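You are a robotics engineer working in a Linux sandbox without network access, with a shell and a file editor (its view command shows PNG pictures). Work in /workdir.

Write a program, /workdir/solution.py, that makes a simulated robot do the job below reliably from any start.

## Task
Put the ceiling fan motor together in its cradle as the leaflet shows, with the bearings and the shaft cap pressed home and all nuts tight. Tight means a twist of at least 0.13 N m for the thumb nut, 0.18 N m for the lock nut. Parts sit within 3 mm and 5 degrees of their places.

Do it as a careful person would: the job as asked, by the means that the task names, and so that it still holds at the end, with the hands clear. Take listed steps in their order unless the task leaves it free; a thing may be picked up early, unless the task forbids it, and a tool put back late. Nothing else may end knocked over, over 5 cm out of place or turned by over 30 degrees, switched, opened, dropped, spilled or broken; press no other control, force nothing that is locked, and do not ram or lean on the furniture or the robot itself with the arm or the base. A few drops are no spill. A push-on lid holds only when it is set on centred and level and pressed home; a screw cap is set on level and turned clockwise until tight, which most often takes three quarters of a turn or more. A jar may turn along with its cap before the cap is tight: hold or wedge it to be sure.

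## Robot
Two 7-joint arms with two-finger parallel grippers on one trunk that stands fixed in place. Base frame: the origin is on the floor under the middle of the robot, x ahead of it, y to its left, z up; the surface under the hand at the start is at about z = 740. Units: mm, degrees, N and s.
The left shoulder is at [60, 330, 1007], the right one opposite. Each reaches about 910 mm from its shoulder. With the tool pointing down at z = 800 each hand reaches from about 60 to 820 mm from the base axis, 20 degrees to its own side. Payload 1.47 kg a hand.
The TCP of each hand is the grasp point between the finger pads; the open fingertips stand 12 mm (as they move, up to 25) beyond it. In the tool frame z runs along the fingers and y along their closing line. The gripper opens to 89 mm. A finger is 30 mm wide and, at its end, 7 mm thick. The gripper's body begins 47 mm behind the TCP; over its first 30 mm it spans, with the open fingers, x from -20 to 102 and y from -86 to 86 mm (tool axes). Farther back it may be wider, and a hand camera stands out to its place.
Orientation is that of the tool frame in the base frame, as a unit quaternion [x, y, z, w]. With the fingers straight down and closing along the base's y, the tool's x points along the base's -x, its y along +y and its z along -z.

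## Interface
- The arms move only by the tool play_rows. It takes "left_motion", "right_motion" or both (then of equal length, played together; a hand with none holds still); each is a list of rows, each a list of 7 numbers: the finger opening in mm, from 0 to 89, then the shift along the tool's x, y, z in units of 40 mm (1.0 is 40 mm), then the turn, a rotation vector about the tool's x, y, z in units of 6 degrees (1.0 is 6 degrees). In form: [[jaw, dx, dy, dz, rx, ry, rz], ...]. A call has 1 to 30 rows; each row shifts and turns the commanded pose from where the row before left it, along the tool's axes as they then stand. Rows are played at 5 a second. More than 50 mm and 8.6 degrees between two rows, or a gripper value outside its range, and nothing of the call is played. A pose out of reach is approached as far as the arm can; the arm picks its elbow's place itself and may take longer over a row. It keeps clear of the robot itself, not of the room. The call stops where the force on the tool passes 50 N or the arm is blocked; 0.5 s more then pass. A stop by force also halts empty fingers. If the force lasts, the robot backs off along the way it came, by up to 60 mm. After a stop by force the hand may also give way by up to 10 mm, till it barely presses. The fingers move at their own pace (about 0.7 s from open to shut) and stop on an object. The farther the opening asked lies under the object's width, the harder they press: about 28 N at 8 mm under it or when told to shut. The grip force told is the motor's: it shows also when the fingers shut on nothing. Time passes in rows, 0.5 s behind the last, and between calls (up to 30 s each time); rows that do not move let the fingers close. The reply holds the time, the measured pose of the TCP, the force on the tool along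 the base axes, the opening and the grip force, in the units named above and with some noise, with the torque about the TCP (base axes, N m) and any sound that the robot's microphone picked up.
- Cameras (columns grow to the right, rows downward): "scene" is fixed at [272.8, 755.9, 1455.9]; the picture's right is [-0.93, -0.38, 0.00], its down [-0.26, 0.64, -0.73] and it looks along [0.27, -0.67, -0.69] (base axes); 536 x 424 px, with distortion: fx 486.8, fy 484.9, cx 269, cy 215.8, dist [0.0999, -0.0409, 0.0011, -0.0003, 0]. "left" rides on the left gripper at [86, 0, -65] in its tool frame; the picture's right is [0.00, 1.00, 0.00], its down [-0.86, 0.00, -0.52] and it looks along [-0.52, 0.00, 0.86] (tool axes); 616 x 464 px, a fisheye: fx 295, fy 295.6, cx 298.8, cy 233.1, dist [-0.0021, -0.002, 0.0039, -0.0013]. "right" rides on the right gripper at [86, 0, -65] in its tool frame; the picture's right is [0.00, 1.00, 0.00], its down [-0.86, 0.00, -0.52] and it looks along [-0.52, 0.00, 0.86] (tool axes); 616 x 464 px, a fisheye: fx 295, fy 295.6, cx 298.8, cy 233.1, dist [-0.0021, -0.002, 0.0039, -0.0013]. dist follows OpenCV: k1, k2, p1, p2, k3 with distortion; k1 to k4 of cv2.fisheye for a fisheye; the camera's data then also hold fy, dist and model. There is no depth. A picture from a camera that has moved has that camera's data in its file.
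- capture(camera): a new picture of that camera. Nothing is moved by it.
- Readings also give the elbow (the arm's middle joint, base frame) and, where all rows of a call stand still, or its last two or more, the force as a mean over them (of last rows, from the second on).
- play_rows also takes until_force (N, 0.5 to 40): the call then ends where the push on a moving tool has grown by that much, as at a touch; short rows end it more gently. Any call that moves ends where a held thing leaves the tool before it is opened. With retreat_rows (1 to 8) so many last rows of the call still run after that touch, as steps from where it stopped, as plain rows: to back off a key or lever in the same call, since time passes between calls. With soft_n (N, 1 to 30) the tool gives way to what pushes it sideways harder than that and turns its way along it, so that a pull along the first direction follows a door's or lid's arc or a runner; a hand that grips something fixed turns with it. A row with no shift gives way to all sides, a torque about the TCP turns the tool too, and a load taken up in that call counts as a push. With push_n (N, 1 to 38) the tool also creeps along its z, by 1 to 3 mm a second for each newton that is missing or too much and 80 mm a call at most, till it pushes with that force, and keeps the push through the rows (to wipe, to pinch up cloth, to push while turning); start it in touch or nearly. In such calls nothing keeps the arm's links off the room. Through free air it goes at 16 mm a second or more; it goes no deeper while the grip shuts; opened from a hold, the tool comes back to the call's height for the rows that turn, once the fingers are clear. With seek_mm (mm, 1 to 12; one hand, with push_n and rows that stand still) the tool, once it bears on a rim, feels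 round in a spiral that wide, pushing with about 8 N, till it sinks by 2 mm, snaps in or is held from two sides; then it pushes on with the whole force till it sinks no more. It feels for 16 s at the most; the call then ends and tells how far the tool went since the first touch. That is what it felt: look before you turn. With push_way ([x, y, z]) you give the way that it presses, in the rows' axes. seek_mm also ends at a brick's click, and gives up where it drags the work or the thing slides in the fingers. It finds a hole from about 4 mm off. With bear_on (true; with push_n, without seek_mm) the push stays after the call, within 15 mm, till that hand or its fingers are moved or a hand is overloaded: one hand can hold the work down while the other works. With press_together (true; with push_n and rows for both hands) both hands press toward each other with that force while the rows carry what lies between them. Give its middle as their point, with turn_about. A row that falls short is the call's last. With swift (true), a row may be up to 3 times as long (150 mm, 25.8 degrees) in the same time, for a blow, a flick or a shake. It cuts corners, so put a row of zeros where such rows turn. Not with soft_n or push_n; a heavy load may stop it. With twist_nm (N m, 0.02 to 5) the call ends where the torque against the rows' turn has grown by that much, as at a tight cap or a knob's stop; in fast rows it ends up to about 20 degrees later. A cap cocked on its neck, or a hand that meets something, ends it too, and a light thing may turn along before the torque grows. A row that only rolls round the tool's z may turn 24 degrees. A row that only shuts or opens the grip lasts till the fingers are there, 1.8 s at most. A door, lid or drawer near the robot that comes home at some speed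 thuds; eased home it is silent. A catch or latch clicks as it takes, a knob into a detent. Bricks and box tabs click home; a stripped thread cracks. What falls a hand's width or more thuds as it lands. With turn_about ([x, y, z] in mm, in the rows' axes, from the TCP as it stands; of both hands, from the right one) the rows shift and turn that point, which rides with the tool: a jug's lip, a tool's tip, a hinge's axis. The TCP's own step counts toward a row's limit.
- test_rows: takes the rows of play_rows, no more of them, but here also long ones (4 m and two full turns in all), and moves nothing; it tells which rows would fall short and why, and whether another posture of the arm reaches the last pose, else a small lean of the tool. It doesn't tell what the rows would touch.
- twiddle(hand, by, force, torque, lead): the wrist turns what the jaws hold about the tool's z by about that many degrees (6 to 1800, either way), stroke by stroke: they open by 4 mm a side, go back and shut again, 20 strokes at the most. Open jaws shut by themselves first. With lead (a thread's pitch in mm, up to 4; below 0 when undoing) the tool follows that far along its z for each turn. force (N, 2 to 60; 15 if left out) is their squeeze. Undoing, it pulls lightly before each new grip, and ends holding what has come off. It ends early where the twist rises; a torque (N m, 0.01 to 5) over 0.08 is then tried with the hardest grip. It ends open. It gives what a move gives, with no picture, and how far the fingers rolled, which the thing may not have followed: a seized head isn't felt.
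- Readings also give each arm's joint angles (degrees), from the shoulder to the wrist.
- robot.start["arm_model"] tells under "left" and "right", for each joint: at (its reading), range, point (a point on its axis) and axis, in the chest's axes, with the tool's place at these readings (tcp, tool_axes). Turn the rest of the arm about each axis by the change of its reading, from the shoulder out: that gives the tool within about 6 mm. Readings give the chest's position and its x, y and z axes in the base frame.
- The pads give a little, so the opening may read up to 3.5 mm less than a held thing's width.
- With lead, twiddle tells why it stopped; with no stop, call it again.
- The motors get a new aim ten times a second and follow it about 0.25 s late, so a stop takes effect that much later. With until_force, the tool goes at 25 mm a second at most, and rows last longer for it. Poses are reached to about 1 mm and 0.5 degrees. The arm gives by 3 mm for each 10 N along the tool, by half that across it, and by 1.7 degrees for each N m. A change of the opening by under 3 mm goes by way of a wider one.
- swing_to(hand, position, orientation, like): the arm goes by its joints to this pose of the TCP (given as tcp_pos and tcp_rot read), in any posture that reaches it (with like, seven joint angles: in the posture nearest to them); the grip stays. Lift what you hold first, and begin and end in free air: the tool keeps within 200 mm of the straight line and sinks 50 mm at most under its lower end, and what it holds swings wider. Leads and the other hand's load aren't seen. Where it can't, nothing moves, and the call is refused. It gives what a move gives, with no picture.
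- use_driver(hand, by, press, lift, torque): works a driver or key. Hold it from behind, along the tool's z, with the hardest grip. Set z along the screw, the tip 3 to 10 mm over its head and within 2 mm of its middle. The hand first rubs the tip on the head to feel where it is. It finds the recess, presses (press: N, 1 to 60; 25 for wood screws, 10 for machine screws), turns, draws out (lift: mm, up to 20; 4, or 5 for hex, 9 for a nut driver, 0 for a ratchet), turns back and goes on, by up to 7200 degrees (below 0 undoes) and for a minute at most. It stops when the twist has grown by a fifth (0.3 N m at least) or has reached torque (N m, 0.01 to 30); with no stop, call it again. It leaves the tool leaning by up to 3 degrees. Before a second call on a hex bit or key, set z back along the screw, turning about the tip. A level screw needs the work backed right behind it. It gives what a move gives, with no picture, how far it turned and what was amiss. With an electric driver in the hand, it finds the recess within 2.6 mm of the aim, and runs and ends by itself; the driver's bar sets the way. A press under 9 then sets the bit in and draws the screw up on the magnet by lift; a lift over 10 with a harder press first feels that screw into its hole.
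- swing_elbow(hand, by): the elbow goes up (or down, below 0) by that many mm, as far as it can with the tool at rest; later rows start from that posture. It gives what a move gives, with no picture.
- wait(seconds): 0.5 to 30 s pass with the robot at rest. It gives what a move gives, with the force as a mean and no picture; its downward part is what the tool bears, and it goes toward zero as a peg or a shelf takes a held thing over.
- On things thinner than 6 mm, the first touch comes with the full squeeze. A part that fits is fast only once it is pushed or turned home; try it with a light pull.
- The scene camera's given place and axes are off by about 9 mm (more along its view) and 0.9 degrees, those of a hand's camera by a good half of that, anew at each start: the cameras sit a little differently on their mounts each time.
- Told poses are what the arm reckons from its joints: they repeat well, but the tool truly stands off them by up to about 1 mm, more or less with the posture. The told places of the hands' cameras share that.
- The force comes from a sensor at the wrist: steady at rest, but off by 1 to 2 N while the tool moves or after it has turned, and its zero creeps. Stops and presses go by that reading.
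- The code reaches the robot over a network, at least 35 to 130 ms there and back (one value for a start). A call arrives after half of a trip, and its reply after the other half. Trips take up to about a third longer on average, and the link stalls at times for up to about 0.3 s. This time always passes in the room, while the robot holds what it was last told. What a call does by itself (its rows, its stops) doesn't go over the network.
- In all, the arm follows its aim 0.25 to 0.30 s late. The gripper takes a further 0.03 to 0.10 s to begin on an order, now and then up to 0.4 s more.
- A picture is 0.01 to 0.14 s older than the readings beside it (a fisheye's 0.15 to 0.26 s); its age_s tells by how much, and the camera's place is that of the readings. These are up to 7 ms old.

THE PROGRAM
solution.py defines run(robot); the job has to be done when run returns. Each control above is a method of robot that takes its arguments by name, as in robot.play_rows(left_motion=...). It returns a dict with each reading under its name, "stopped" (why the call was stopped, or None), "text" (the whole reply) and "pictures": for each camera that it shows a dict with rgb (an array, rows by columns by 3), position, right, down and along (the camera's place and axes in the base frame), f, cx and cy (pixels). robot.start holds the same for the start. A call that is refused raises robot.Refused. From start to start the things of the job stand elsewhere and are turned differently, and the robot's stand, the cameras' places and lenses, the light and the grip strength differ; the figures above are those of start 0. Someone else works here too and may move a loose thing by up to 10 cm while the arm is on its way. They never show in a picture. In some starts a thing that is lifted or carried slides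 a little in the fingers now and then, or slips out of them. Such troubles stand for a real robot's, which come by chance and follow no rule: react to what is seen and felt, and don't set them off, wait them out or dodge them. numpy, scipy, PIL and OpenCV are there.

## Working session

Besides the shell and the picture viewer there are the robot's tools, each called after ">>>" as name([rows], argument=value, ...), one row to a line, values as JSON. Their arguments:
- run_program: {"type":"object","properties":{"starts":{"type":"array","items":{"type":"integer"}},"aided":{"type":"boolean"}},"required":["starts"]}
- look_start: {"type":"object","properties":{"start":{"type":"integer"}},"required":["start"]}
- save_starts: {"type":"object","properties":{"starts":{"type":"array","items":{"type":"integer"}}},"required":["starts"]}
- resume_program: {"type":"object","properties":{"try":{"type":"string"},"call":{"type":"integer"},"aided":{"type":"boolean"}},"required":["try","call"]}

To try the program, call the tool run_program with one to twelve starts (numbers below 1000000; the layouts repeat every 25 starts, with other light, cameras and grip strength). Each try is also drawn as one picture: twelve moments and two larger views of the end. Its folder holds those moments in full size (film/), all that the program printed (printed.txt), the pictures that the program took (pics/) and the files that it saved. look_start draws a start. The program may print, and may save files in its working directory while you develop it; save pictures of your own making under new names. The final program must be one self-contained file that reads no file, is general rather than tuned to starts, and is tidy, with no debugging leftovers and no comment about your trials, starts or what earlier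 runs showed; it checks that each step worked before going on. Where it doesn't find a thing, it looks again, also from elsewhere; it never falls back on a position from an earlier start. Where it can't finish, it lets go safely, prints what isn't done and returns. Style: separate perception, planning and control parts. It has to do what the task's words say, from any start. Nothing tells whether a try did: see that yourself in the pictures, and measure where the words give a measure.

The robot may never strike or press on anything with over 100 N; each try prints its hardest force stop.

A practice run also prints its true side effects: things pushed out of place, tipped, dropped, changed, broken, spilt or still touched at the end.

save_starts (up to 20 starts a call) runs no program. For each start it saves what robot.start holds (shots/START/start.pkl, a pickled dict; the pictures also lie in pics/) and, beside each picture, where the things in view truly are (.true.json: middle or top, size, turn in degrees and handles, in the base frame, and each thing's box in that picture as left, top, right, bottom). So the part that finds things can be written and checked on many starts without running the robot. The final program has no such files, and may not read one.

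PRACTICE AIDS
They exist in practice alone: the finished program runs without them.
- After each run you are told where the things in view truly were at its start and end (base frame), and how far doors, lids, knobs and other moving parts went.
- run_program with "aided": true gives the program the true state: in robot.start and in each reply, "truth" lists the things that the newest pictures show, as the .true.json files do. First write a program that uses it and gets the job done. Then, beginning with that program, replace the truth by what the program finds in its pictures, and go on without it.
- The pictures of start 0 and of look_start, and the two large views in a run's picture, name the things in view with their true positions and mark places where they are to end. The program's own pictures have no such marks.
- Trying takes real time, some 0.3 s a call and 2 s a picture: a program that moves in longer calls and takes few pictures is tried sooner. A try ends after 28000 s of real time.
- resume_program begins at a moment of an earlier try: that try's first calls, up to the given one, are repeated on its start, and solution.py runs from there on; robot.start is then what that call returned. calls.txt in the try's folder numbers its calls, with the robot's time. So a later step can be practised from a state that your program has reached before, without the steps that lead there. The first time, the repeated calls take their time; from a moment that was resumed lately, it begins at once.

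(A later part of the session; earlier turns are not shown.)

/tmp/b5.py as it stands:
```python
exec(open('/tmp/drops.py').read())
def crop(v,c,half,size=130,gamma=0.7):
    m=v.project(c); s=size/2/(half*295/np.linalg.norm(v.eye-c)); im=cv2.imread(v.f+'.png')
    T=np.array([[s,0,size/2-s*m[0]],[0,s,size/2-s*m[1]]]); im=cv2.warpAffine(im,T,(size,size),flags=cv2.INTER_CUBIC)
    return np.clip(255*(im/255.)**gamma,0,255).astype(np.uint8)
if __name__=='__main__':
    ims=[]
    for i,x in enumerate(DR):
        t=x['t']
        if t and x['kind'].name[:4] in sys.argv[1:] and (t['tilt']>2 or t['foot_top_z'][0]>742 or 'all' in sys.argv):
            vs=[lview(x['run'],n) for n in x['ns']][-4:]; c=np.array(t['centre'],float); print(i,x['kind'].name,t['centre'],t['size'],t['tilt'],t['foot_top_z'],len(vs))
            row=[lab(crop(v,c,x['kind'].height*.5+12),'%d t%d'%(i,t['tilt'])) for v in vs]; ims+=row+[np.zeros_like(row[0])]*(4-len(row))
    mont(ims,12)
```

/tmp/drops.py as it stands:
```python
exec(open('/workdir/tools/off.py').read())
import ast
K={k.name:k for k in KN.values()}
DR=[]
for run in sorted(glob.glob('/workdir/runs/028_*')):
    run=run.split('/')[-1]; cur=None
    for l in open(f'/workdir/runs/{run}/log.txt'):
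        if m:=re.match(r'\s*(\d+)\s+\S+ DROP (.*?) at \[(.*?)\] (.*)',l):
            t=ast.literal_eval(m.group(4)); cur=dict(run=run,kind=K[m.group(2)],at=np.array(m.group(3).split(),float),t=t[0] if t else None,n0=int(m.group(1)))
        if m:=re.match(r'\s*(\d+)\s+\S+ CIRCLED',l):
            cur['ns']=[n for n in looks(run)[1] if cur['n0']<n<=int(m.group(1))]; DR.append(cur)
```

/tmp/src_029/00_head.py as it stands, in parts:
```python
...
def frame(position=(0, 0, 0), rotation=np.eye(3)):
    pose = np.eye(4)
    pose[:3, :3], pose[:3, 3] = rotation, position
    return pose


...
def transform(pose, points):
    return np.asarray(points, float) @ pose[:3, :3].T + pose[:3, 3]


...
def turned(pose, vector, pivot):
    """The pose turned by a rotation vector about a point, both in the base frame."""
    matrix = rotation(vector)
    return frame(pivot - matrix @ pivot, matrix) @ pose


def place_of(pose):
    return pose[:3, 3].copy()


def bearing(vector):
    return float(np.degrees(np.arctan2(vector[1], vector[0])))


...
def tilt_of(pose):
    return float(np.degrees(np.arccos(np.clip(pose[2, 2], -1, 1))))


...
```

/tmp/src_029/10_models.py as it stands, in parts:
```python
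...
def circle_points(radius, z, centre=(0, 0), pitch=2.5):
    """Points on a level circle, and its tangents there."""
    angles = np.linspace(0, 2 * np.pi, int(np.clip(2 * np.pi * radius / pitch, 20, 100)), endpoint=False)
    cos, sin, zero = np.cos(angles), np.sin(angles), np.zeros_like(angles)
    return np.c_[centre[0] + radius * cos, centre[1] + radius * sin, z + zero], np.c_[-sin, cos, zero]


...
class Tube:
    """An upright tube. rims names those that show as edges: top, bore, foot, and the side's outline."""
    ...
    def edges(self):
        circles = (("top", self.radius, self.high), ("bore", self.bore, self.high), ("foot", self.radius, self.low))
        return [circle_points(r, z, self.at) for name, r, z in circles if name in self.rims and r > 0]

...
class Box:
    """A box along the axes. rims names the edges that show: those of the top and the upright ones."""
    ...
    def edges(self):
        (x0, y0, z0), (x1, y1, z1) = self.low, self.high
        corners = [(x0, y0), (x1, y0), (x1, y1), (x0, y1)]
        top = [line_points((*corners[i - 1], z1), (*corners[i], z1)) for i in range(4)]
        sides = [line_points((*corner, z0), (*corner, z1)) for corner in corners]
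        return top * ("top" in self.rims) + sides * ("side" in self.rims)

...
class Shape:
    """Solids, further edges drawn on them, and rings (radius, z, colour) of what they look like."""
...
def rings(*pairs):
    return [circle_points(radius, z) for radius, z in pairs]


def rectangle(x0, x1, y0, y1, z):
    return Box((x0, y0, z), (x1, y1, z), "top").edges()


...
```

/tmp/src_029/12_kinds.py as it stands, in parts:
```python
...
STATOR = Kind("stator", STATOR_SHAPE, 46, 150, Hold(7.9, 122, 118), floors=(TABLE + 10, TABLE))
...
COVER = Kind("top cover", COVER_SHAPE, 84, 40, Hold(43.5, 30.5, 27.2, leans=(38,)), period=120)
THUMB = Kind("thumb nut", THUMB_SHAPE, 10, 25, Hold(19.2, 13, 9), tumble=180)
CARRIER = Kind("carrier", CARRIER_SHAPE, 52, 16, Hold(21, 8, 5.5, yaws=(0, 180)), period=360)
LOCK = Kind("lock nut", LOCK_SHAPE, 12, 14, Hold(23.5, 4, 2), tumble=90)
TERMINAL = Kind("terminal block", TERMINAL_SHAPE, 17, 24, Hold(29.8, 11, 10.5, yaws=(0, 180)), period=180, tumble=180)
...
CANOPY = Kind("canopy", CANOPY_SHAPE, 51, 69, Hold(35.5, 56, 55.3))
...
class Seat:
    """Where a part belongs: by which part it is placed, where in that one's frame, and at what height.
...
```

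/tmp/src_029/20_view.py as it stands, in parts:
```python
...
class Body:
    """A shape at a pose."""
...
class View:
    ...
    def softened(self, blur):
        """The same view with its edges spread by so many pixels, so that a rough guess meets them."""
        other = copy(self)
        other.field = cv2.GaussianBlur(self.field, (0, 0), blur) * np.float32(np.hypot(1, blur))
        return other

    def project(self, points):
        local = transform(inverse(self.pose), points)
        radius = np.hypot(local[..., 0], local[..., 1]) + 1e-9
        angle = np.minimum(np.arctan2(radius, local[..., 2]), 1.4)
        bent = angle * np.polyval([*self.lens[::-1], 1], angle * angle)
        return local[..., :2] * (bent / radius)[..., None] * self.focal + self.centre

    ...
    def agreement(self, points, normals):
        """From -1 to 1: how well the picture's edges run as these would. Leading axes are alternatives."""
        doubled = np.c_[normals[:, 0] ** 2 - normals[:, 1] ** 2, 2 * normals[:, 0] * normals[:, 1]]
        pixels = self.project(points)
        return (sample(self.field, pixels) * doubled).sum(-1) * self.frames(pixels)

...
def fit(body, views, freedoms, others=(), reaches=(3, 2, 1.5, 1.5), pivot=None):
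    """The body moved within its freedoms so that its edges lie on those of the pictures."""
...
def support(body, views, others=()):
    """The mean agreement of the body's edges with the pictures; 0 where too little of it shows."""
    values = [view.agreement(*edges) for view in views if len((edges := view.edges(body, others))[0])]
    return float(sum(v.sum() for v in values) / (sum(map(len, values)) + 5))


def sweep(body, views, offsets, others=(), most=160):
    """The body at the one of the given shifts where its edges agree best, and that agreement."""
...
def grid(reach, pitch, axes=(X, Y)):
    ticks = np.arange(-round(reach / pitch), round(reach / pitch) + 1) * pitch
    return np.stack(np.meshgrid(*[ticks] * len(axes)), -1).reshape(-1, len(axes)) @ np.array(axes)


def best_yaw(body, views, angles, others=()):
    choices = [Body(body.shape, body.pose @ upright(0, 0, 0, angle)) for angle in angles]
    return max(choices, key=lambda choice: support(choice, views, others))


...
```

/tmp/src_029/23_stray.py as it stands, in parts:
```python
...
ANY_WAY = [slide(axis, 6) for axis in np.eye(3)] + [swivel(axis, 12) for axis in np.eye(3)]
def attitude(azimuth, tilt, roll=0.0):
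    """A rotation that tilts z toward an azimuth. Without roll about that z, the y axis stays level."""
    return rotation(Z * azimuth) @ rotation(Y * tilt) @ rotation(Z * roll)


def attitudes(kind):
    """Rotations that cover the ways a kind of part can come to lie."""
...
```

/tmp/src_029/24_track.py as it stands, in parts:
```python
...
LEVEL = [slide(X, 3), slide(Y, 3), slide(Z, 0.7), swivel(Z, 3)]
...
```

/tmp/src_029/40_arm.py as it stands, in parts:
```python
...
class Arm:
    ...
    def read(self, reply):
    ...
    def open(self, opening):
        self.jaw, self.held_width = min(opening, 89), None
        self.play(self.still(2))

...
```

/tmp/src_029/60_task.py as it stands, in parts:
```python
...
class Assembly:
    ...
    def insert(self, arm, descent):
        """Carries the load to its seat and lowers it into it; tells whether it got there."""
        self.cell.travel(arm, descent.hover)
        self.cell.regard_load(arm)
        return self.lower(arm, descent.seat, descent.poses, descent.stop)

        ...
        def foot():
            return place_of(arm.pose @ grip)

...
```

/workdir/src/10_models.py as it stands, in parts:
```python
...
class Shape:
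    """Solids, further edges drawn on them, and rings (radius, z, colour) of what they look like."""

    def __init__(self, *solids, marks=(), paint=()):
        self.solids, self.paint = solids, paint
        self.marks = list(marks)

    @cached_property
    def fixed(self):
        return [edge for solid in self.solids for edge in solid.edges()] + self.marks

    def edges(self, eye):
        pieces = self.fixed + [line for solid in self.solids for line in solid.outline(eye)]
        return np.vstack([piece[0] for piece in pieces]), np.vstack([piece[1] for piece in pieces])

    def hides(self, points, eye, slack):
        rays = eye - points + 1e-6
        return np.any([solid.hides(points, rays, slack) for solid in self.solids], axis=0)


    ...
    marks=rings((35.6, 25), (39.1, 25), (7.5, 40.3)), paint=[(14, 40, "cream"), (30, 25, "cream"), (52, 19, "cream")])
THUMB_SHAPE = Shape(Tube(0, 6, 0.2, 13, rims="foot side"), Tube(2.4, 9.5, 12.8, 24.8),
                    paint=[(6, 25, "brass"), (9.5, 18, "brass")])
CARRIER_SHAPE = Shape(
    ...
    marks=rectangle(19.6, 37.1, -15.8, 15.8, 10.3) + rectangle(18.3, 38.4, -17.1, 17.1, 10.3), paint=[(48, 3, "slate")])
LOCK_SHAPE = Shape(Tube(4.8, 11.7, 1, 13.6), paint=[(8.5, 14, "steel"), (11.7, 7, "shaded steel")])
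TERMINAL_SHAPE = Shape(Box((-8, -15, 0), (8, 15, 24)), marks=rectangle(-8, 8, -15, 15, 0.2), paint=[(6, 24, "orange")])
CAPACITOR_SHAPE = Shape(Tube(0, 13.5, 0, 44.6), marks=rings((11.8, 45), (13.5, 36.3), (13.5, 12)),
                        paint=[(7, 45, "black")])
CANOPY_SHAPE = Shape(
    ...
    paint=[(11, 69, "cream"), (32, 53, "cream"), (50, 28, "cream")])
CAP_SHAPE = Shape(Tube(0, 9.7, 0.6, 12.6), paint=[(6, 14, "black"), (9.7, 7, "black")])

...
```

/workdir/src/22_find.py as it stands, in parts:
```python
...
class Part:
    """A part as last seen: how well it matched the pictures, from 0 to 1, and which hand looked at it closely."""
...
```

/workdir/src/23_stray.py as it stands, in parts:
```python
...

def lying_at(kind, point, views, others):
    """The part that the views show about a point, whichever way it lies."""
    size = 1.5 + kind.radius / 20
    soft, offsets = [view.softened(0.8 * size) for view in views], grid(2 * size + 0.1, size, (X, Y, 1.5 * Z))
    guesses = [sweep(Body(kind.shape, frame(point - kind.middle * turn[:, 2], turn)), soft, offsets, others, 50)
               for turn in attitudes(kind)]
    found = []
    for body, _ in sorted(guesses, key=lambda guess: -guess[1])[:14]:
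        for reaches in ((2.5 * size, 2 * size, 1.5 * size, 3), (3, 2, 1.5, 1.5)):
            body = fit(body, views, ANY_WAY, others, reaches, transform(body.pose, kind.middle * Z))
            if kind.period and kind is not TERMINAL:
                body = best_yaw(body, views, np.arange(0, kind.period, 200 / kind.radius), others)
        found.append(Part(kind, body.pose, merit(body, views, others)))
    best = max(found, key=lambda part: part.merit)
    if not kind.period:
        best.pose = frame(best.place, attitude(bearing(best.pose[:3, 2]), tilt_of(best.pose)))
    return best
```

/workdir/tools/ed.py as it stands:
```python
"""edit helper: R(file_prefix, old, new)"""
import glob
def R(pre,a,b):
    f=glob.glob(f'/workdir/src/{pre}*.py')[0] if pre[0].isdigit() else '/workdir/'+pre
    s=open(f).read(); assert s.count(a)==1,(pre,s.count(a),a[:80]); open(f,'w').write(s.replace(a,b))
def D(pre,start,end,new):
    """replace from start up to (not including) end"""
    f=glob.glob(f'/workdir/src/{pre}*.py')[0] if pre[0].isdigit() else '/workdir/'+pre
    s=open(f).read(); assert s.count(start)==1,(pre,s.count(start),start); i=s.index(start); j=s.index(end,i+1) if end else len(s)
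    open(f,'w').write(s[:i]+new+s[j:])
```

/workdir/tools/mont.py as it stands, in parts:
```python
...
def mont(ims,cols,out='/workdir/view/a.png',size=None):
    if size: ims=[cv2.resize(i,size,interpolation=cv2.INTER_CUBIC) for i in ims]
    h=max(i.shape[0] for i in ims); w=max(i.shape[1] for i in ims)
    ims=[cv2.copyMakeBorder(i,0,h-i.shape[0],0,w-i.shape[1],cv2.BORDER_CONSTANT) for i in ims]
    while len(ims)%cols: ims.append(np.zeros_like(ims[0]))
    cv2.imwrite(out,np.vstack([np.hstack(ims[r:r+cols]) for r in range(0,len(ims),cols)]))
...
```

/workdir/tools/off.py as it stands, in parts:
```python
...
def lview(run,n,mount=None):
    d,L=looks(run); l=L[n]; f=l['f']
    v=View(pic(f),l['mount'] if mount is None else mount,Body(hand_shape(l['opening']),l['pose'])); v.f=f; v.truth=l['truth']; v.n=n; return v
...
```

View /workdir/view/a.png

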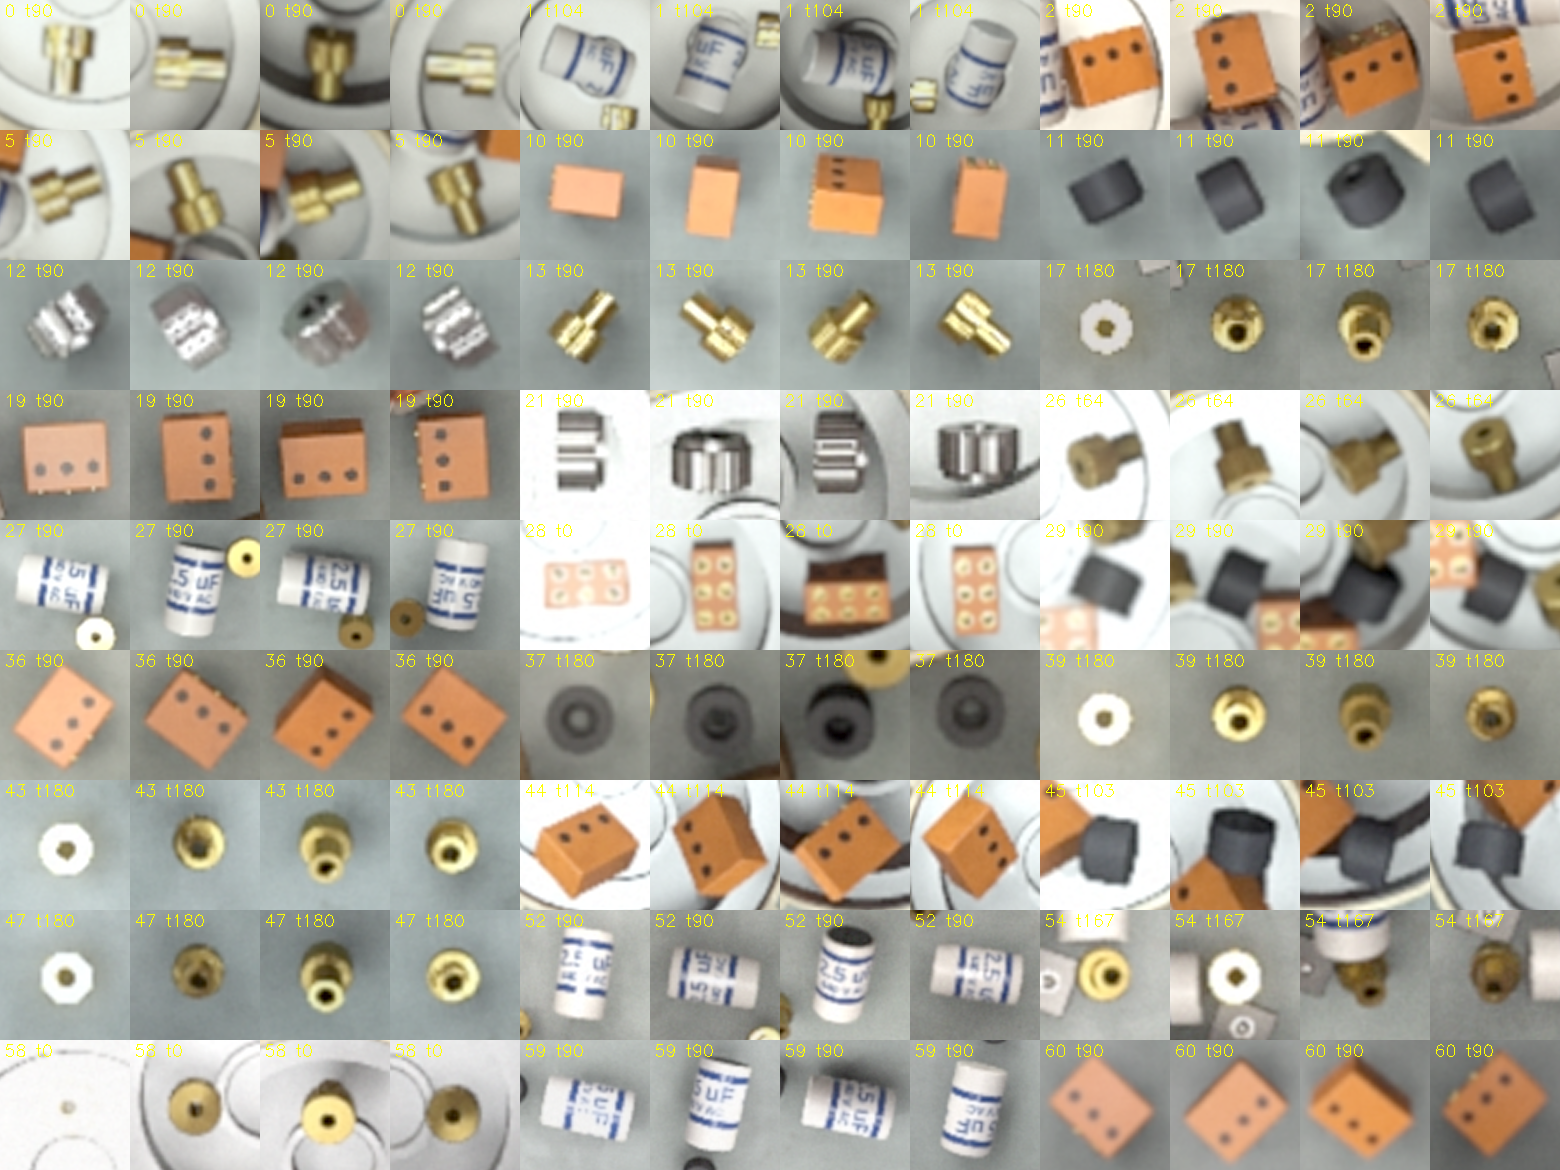

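```bash
cd /workdir && python3 - <<'E'
import sys; sys.path.insert(0,'tools')
from ed import *
R('24','''    return fit(sweep(part.body, views, grid(5, 0.5), others)[0], views, LEVEL, others, (2, 1.5, 1.5)).pose
''','''    body = sweep(part.body, views, grid(5, 0.5), others)[0]
    if part.kind.period:
        body = best_yaw(body, views, np.arange(-9, 10), others)
    return fit(body, views, LEVEL, others, (2, 1.5, 1.5)).pose
''')
R('12','''    Seat(CARRIER, STATOR, 164, 89, 83, 83, over_shaft=True),
    Seat(LOCK, STATOR, 164''','''    Seat(CARRIER, COVER, 164, 89, 83, 83, over_shaft=True),
    Seat(LOCK, CARRIER, 164''')
R('12','Seat(CANOPY, STATOR, 115','Seat(CANOPY, CARRIER, 115')
R('60','''        return foot()[2] < stop

''','''        return foot()[2] < stop and (seat.kind is not THUMB or foot()[2] > poses[-1][2, 3] + 0.5)

''')
E
grep -h -A8 "# lower" runs/029_start4{16,02,07,17,21,24,01}/log.txt runs/027_start2{00,03,04,12}/log.txt | awk '/# lower/{split($0,a,"stop "); split(a[2],b,"[, ]+"); stop=b[1]; tf=b[3]; th=(stop>788&&stop<793)} th&&/ press 8/{for(i=1;i<=NF;i++) if($i~/^y-?[0-9]/){printf "%.1f ", $(i-1)-tf-stop+3; break}}'; echo; sed -n 1,200p /tmp/b5.py >/dev/null; cat > /tmp/b6.py <<'E'
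exec(open('/tmp/b5.py').read().split("if __name__")[0])
ims=[]
for i,ks in ((19,(0,1,2)),(36,(1,2)),(10,(2,)),(28,(1,2)),(37,(0,2)),(11,(2,)),(45,(1,)),(52,(1,2)),(59,(1,2)),(1,(2,)),(27,(1,))):
    x=DR[i]; vs=[lview(x['run'],n) for n in x['ns']][-4:]
    ims+=[lab(crop(vs[k],np.array(x['t']['centre'],float),x['kind'].height*.5+12,260,0.6),i) for k in ks]
mont(ims,6)
E
python3 /tmp/b6.py
```

```text
0.4 -0.3 0.4 0.1 3.7 -1.0 -1.1 0.3 0.2 -0.8 -0.5 0.0 5.7 4.3 -0.6 -0.6 -0.4 0.2 4.8 0.0 0.2 3.1 -2.3 -2.4 0.4 -0.1 5.3 -0.4 -0.5 -0.7 -0.7 0.9 3.6 -0.9 -0.9 0.4 0.2 0.1 0.2 0.3 0.2 0.1 -0.1 -0.6 0.4 
```

View /workdir/view/a.png

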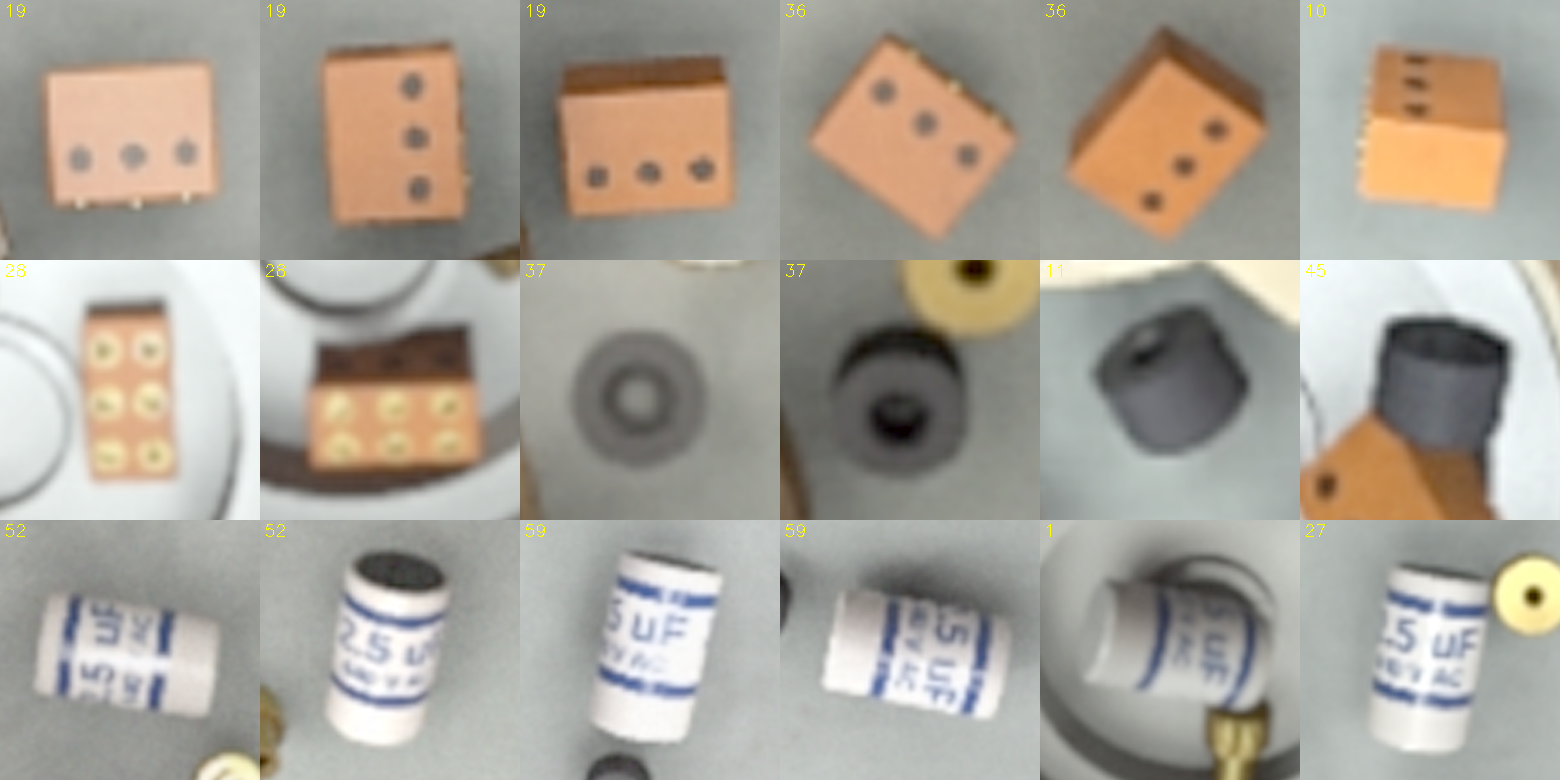

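```bash
cd /workdir && python3 - <<'E'
import sys; sys.path.insert(0,'tools')
from ed import *
R('10','''    """Solids, further edges drawn on them, and rings (radius, z, colour) of what they look like."""

    def __init__(self, *solids, marks=(), paint=()):
        self.solids, self.paint = solids, paint
        self.marks = list(marks)
''','''    """Solids, further edges drawn on them, finer ones that show only from near, and rings (radius, z, colour) of paint."""

    def __init__(self, *solids, marks=(), details=(), paint=()):
        self.solids, self.paint = solids, paint
        self.marks, self.details = list(marks), list(details)

    def from_near(self):
        return Shape(*self.solids, marks=self.marks + self.details, paint=self.paint)
''')
R('10','''THUMB_SHAPE = Shape(Tube(0, 6, 0.2, 13, rims="foot side"), Tube(2.4, 9.5, 12.8, 24.8),
                    paint''','''THUMB_SHAPE = Shape(Tube(0, 6, 0.2, 13, rims="foot side"), Tube(2.4, 9.5, 12.8, 24.8), details=rings((2.6, 0)),
                    paint''')
R('10','''LOCK_SHAPE = Shape(Tube(4.8, 11.7, 1, 13.6), paint=[(8.5, 14, "steel"), (11.7, 7, "shaded steel")])
TERMINAL_SHAPE = Shape(Box((-8, -15, 0), (8, 15, 24)), marks=rectangle(-8, 8, -15, 15, 0.2), paint=[(6, 24, "orange")])
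''','''LOCK_SHAPE = Shape(Tube(4.8, 11.7, 1, 13.6), details=rings((4.8, 0.5)),
                   paint=[(8.5, 14, "steel"), (11.7, 7, "shaded steel")])
TERMINAL_SHAPE = Shape(
    Box((-8, -15, 0), (8, 15, 24)), marks=rectangle(-8, 8, -15, 15, 0.2), paint=[(6, 24, "orange")],
    details=[circle_points(3, 25, (x, y)) for x in (-4, 4) for y in (-9.5, 0, 9.5)]
    + [tuple(part[:, ::-1] for part in circle_points(2.2, x, (16.3, y))) for x in (-8.1, 8.1) for y in (-9.5, 0, 9.5)])
''')
R('10','''marks=rings((11.8, 45), (13.5, 36.3), (13.5, 12)),
                        paint''','''marks=rings((11.8, 45), (13.5, 36.3), (13.5, 12)),
                        details=rings((13.5, 38.7), (13.5, 14.4)), paint''')
R('10','''CAP_SHAPE = Shape(Tube(0, 9.7, 0.6, 12.6), paint''','''CAP_SHAPE = Shape(Tube(0, 9.7, 0.6, 12.6), details=rings((4.3, 0)), paint''')
D('23','def lying_at',None,'''def evidence(body, views, others):
    """How much of the pictures' edges a body accounts for, less what it should show but doesn't."""
    total = 0.0
    for view in views:
        points, normals = view.edges(body, others)
        if len(points):
            apart = np.unique(np.rint(view.project(points) / 3), axis=0, return_index=True)[1]
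            total += (view.agreement(points[apart], normals[apart]) - 0.2).sum()
    return total


def lying_at(kind, point, views, others):
    """The part that the views show about a point, whichever way it lies."""
    size = 1.5 + kind.radius / 20
    soft, offsets = [view.softened(0.8 * size) for view in views], grid(3 * size, size, (X, Y, 1.2 * Z))
    guesses = [sweep(Body(kind.shape, frame(point - kind.middle * turn[:, 2], turn)), soft, offsets, others, 40)[0]
               for turn in attitudes(kind)]
    found = []
    for body in sorted(guesses, key=lambda guess: -evidence(guess, soft, others))[:16]:
        for reaches in ((2.5 * size, 2 * size, 1.5 * size, 3), (3, 2, 1.5, 1.5)):
            body = fit(body, views, ANY_WAY, others, reaches, transform(body.pose, kind.middle * Z))
            if kind.period and kind is not TERMINAL:
                body = best_yaw(body, views, np.arange(0, kind.period, 200 / kind.radius), others)
        found += [body.pose, turned(body.pose, 180 * body.pose[:3, 1], transform(body.pose, kind.middle * Z))][:1 + (kind.tumble > 90)]
    shape = kind.shape.from_near()
    body = max((fit(Body(shape, pose), views, ANY_WAY, others, (2, 1.5, 1.5), place_of(pose)) for pose in found),
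               key=lambda body: evidence(body, views, others))
    pose = body.pose if kind.period else frame(place_of(body.pose), attitude(bearing(body.pose[:3, 2]), tilt_of(body.pose)))
    return Part(kind, pose, support(Body(kind.shape, pose), views, others))
''')
E
time python3 /tmp/a6.py shaf lock term thum capa
```

```text
1 capacito t104: spot 0.38 [  1 -11 -14]/1 -> t105 m0.43 err [ 1 -2  1] 5s
9 capacito t0: spot 0.75 [ 1  1 21]/1 -> t1 m0.65 err [1 1 1] 4s
27 capacito t90: spot 0.59 [ 2  3 -4]/1 -> t89 m0.43 err [ 0  1 -1] 4s
52 capacito t90: spot 0.63 [-2 -3 -5]/1 -> t92 m0.44 err [ 0  1 -1] 4s
59 capacito t90: spot 0.62 [ 3 -4 -6]/1 -> t90 m0.48 err [-2 -1  0] 4s
4 lock nut t0: spot 0.66 [-2 -1  1]/1 -> t3 m0.73 err [-1 -2  0] 3s
12 lock nut t90: spot 0.79 [-1 -1  7]/1 -> t27 m0.33 err [ 1  1 -1] 3s <<<
21 lock nut t90: spot 0.32 [  4 -12 -14]/3 -> t93 m0.46 err [23  6 -1] 2s <<<
3 shaft ca t0: spot 1.17 [-1  1  1]/2 -> t1 m0.78 err [ 0 -2  0] 4s
11 shaft ca t90: spot 1.12 [ 1 -1  0]/1 -> t87 m0.46 err [ 1  0 -1] 3s
29 shaft ca t90: spot 0.92 [-1  0  4]/2 -> t90 m0.39 err [ 0 -1  0] 3s
37 shaft ca t180: spot 1.03 [ 1  1 10]/4 -> t177 m0.71 err [-2  1  0] 3s
45 shaft ca t103: spot 1.03 [2 1 5]/2 -> t42 m0.40 err [-3 -2  1] 3s <<<
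2 terminal t90: spot 1.16 [-4 -2 -8]/1 -> t89 m0.41 err [ 2 -3  1] 8s <<<
10 terminal t90: spot 1.16 [ 0  4 -6]/1 -> t90 m0.46 err [ 1  0 -1] 8s
19 terminal t90: spot 0.84 [ 4 -2  9]/2 -> t92 m0.48 err [0 0 0] 7s
28 terminal t0: spot 0.61 [ 1 -1 10]/1 -> t2 m0.50 err [ 0 -1  1] 7s
36 terminal t90: spot 0.85 [-1 -3  0]/3 -> t90 m0.55 err [-1  1  0] 7s
44 terminal t114: spot 1.15 [-3  1  6]/1 -> t68 m0.40 err [-2  0 -2] 7s <<<
60 terminal t90: spot 0.87 [ 2 -6  0]/3 -> t87 m0.52 err [-1  1  0] 7s
0 thumb nu t90: spot 0.83 [-1  7  4]/1 -> t63 m0.17 err [  6 -11   0] 4s <<<
5 thumb nu t90: spot 1.11 [1 4 5]/1 -> t97 m0.30 err [ 1 -2 -1] 4s
8 thumb nu t0: spot 0.88 [-1 -1  5]/1 -> t1 m0.63 err [0 0 0] 4s
13 thumb nu t90: spot 1.13 [-5  2 -1]/2 -> t88 m0.32 err [ 1  0 -1] 4s
17 thumb nu t180: spot 0.82 [ 3  2 -5]/3 -> t178 m0.43 err [-1  0  1] 4s
26 thumb nu t64: spot 1.06 [0 6 2]/2 -> t64 m0.42 err [-1 -1  1] 4s
39 thumb nu t180: spot 0.85 [ 0  2 -4]/2 -> t179 m0.50 err [-1  0  0] 4s
43 thumb nu t180: spot 0.85 [ 0 -1 -5]/3 -> t179 m0.51 err [-1  0  1] 4s
47 thumb nu t180: spot 0.86 [-3 -1 -5]/1 -> t180 m0.52 err [-1  0  1] 4s
54 thumb nu t167: spot 0.66 [2 2 3]/1 -> t166 m0.42 err [0 0 0] 4s
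58 thumb nu t0: spot 0.88 [ 0  0 10]/1 -> t1 m0.54 err [-1 -1  1] 4s
real	1m19.111s
user	2m27.970s
sys	0m0.543s
```

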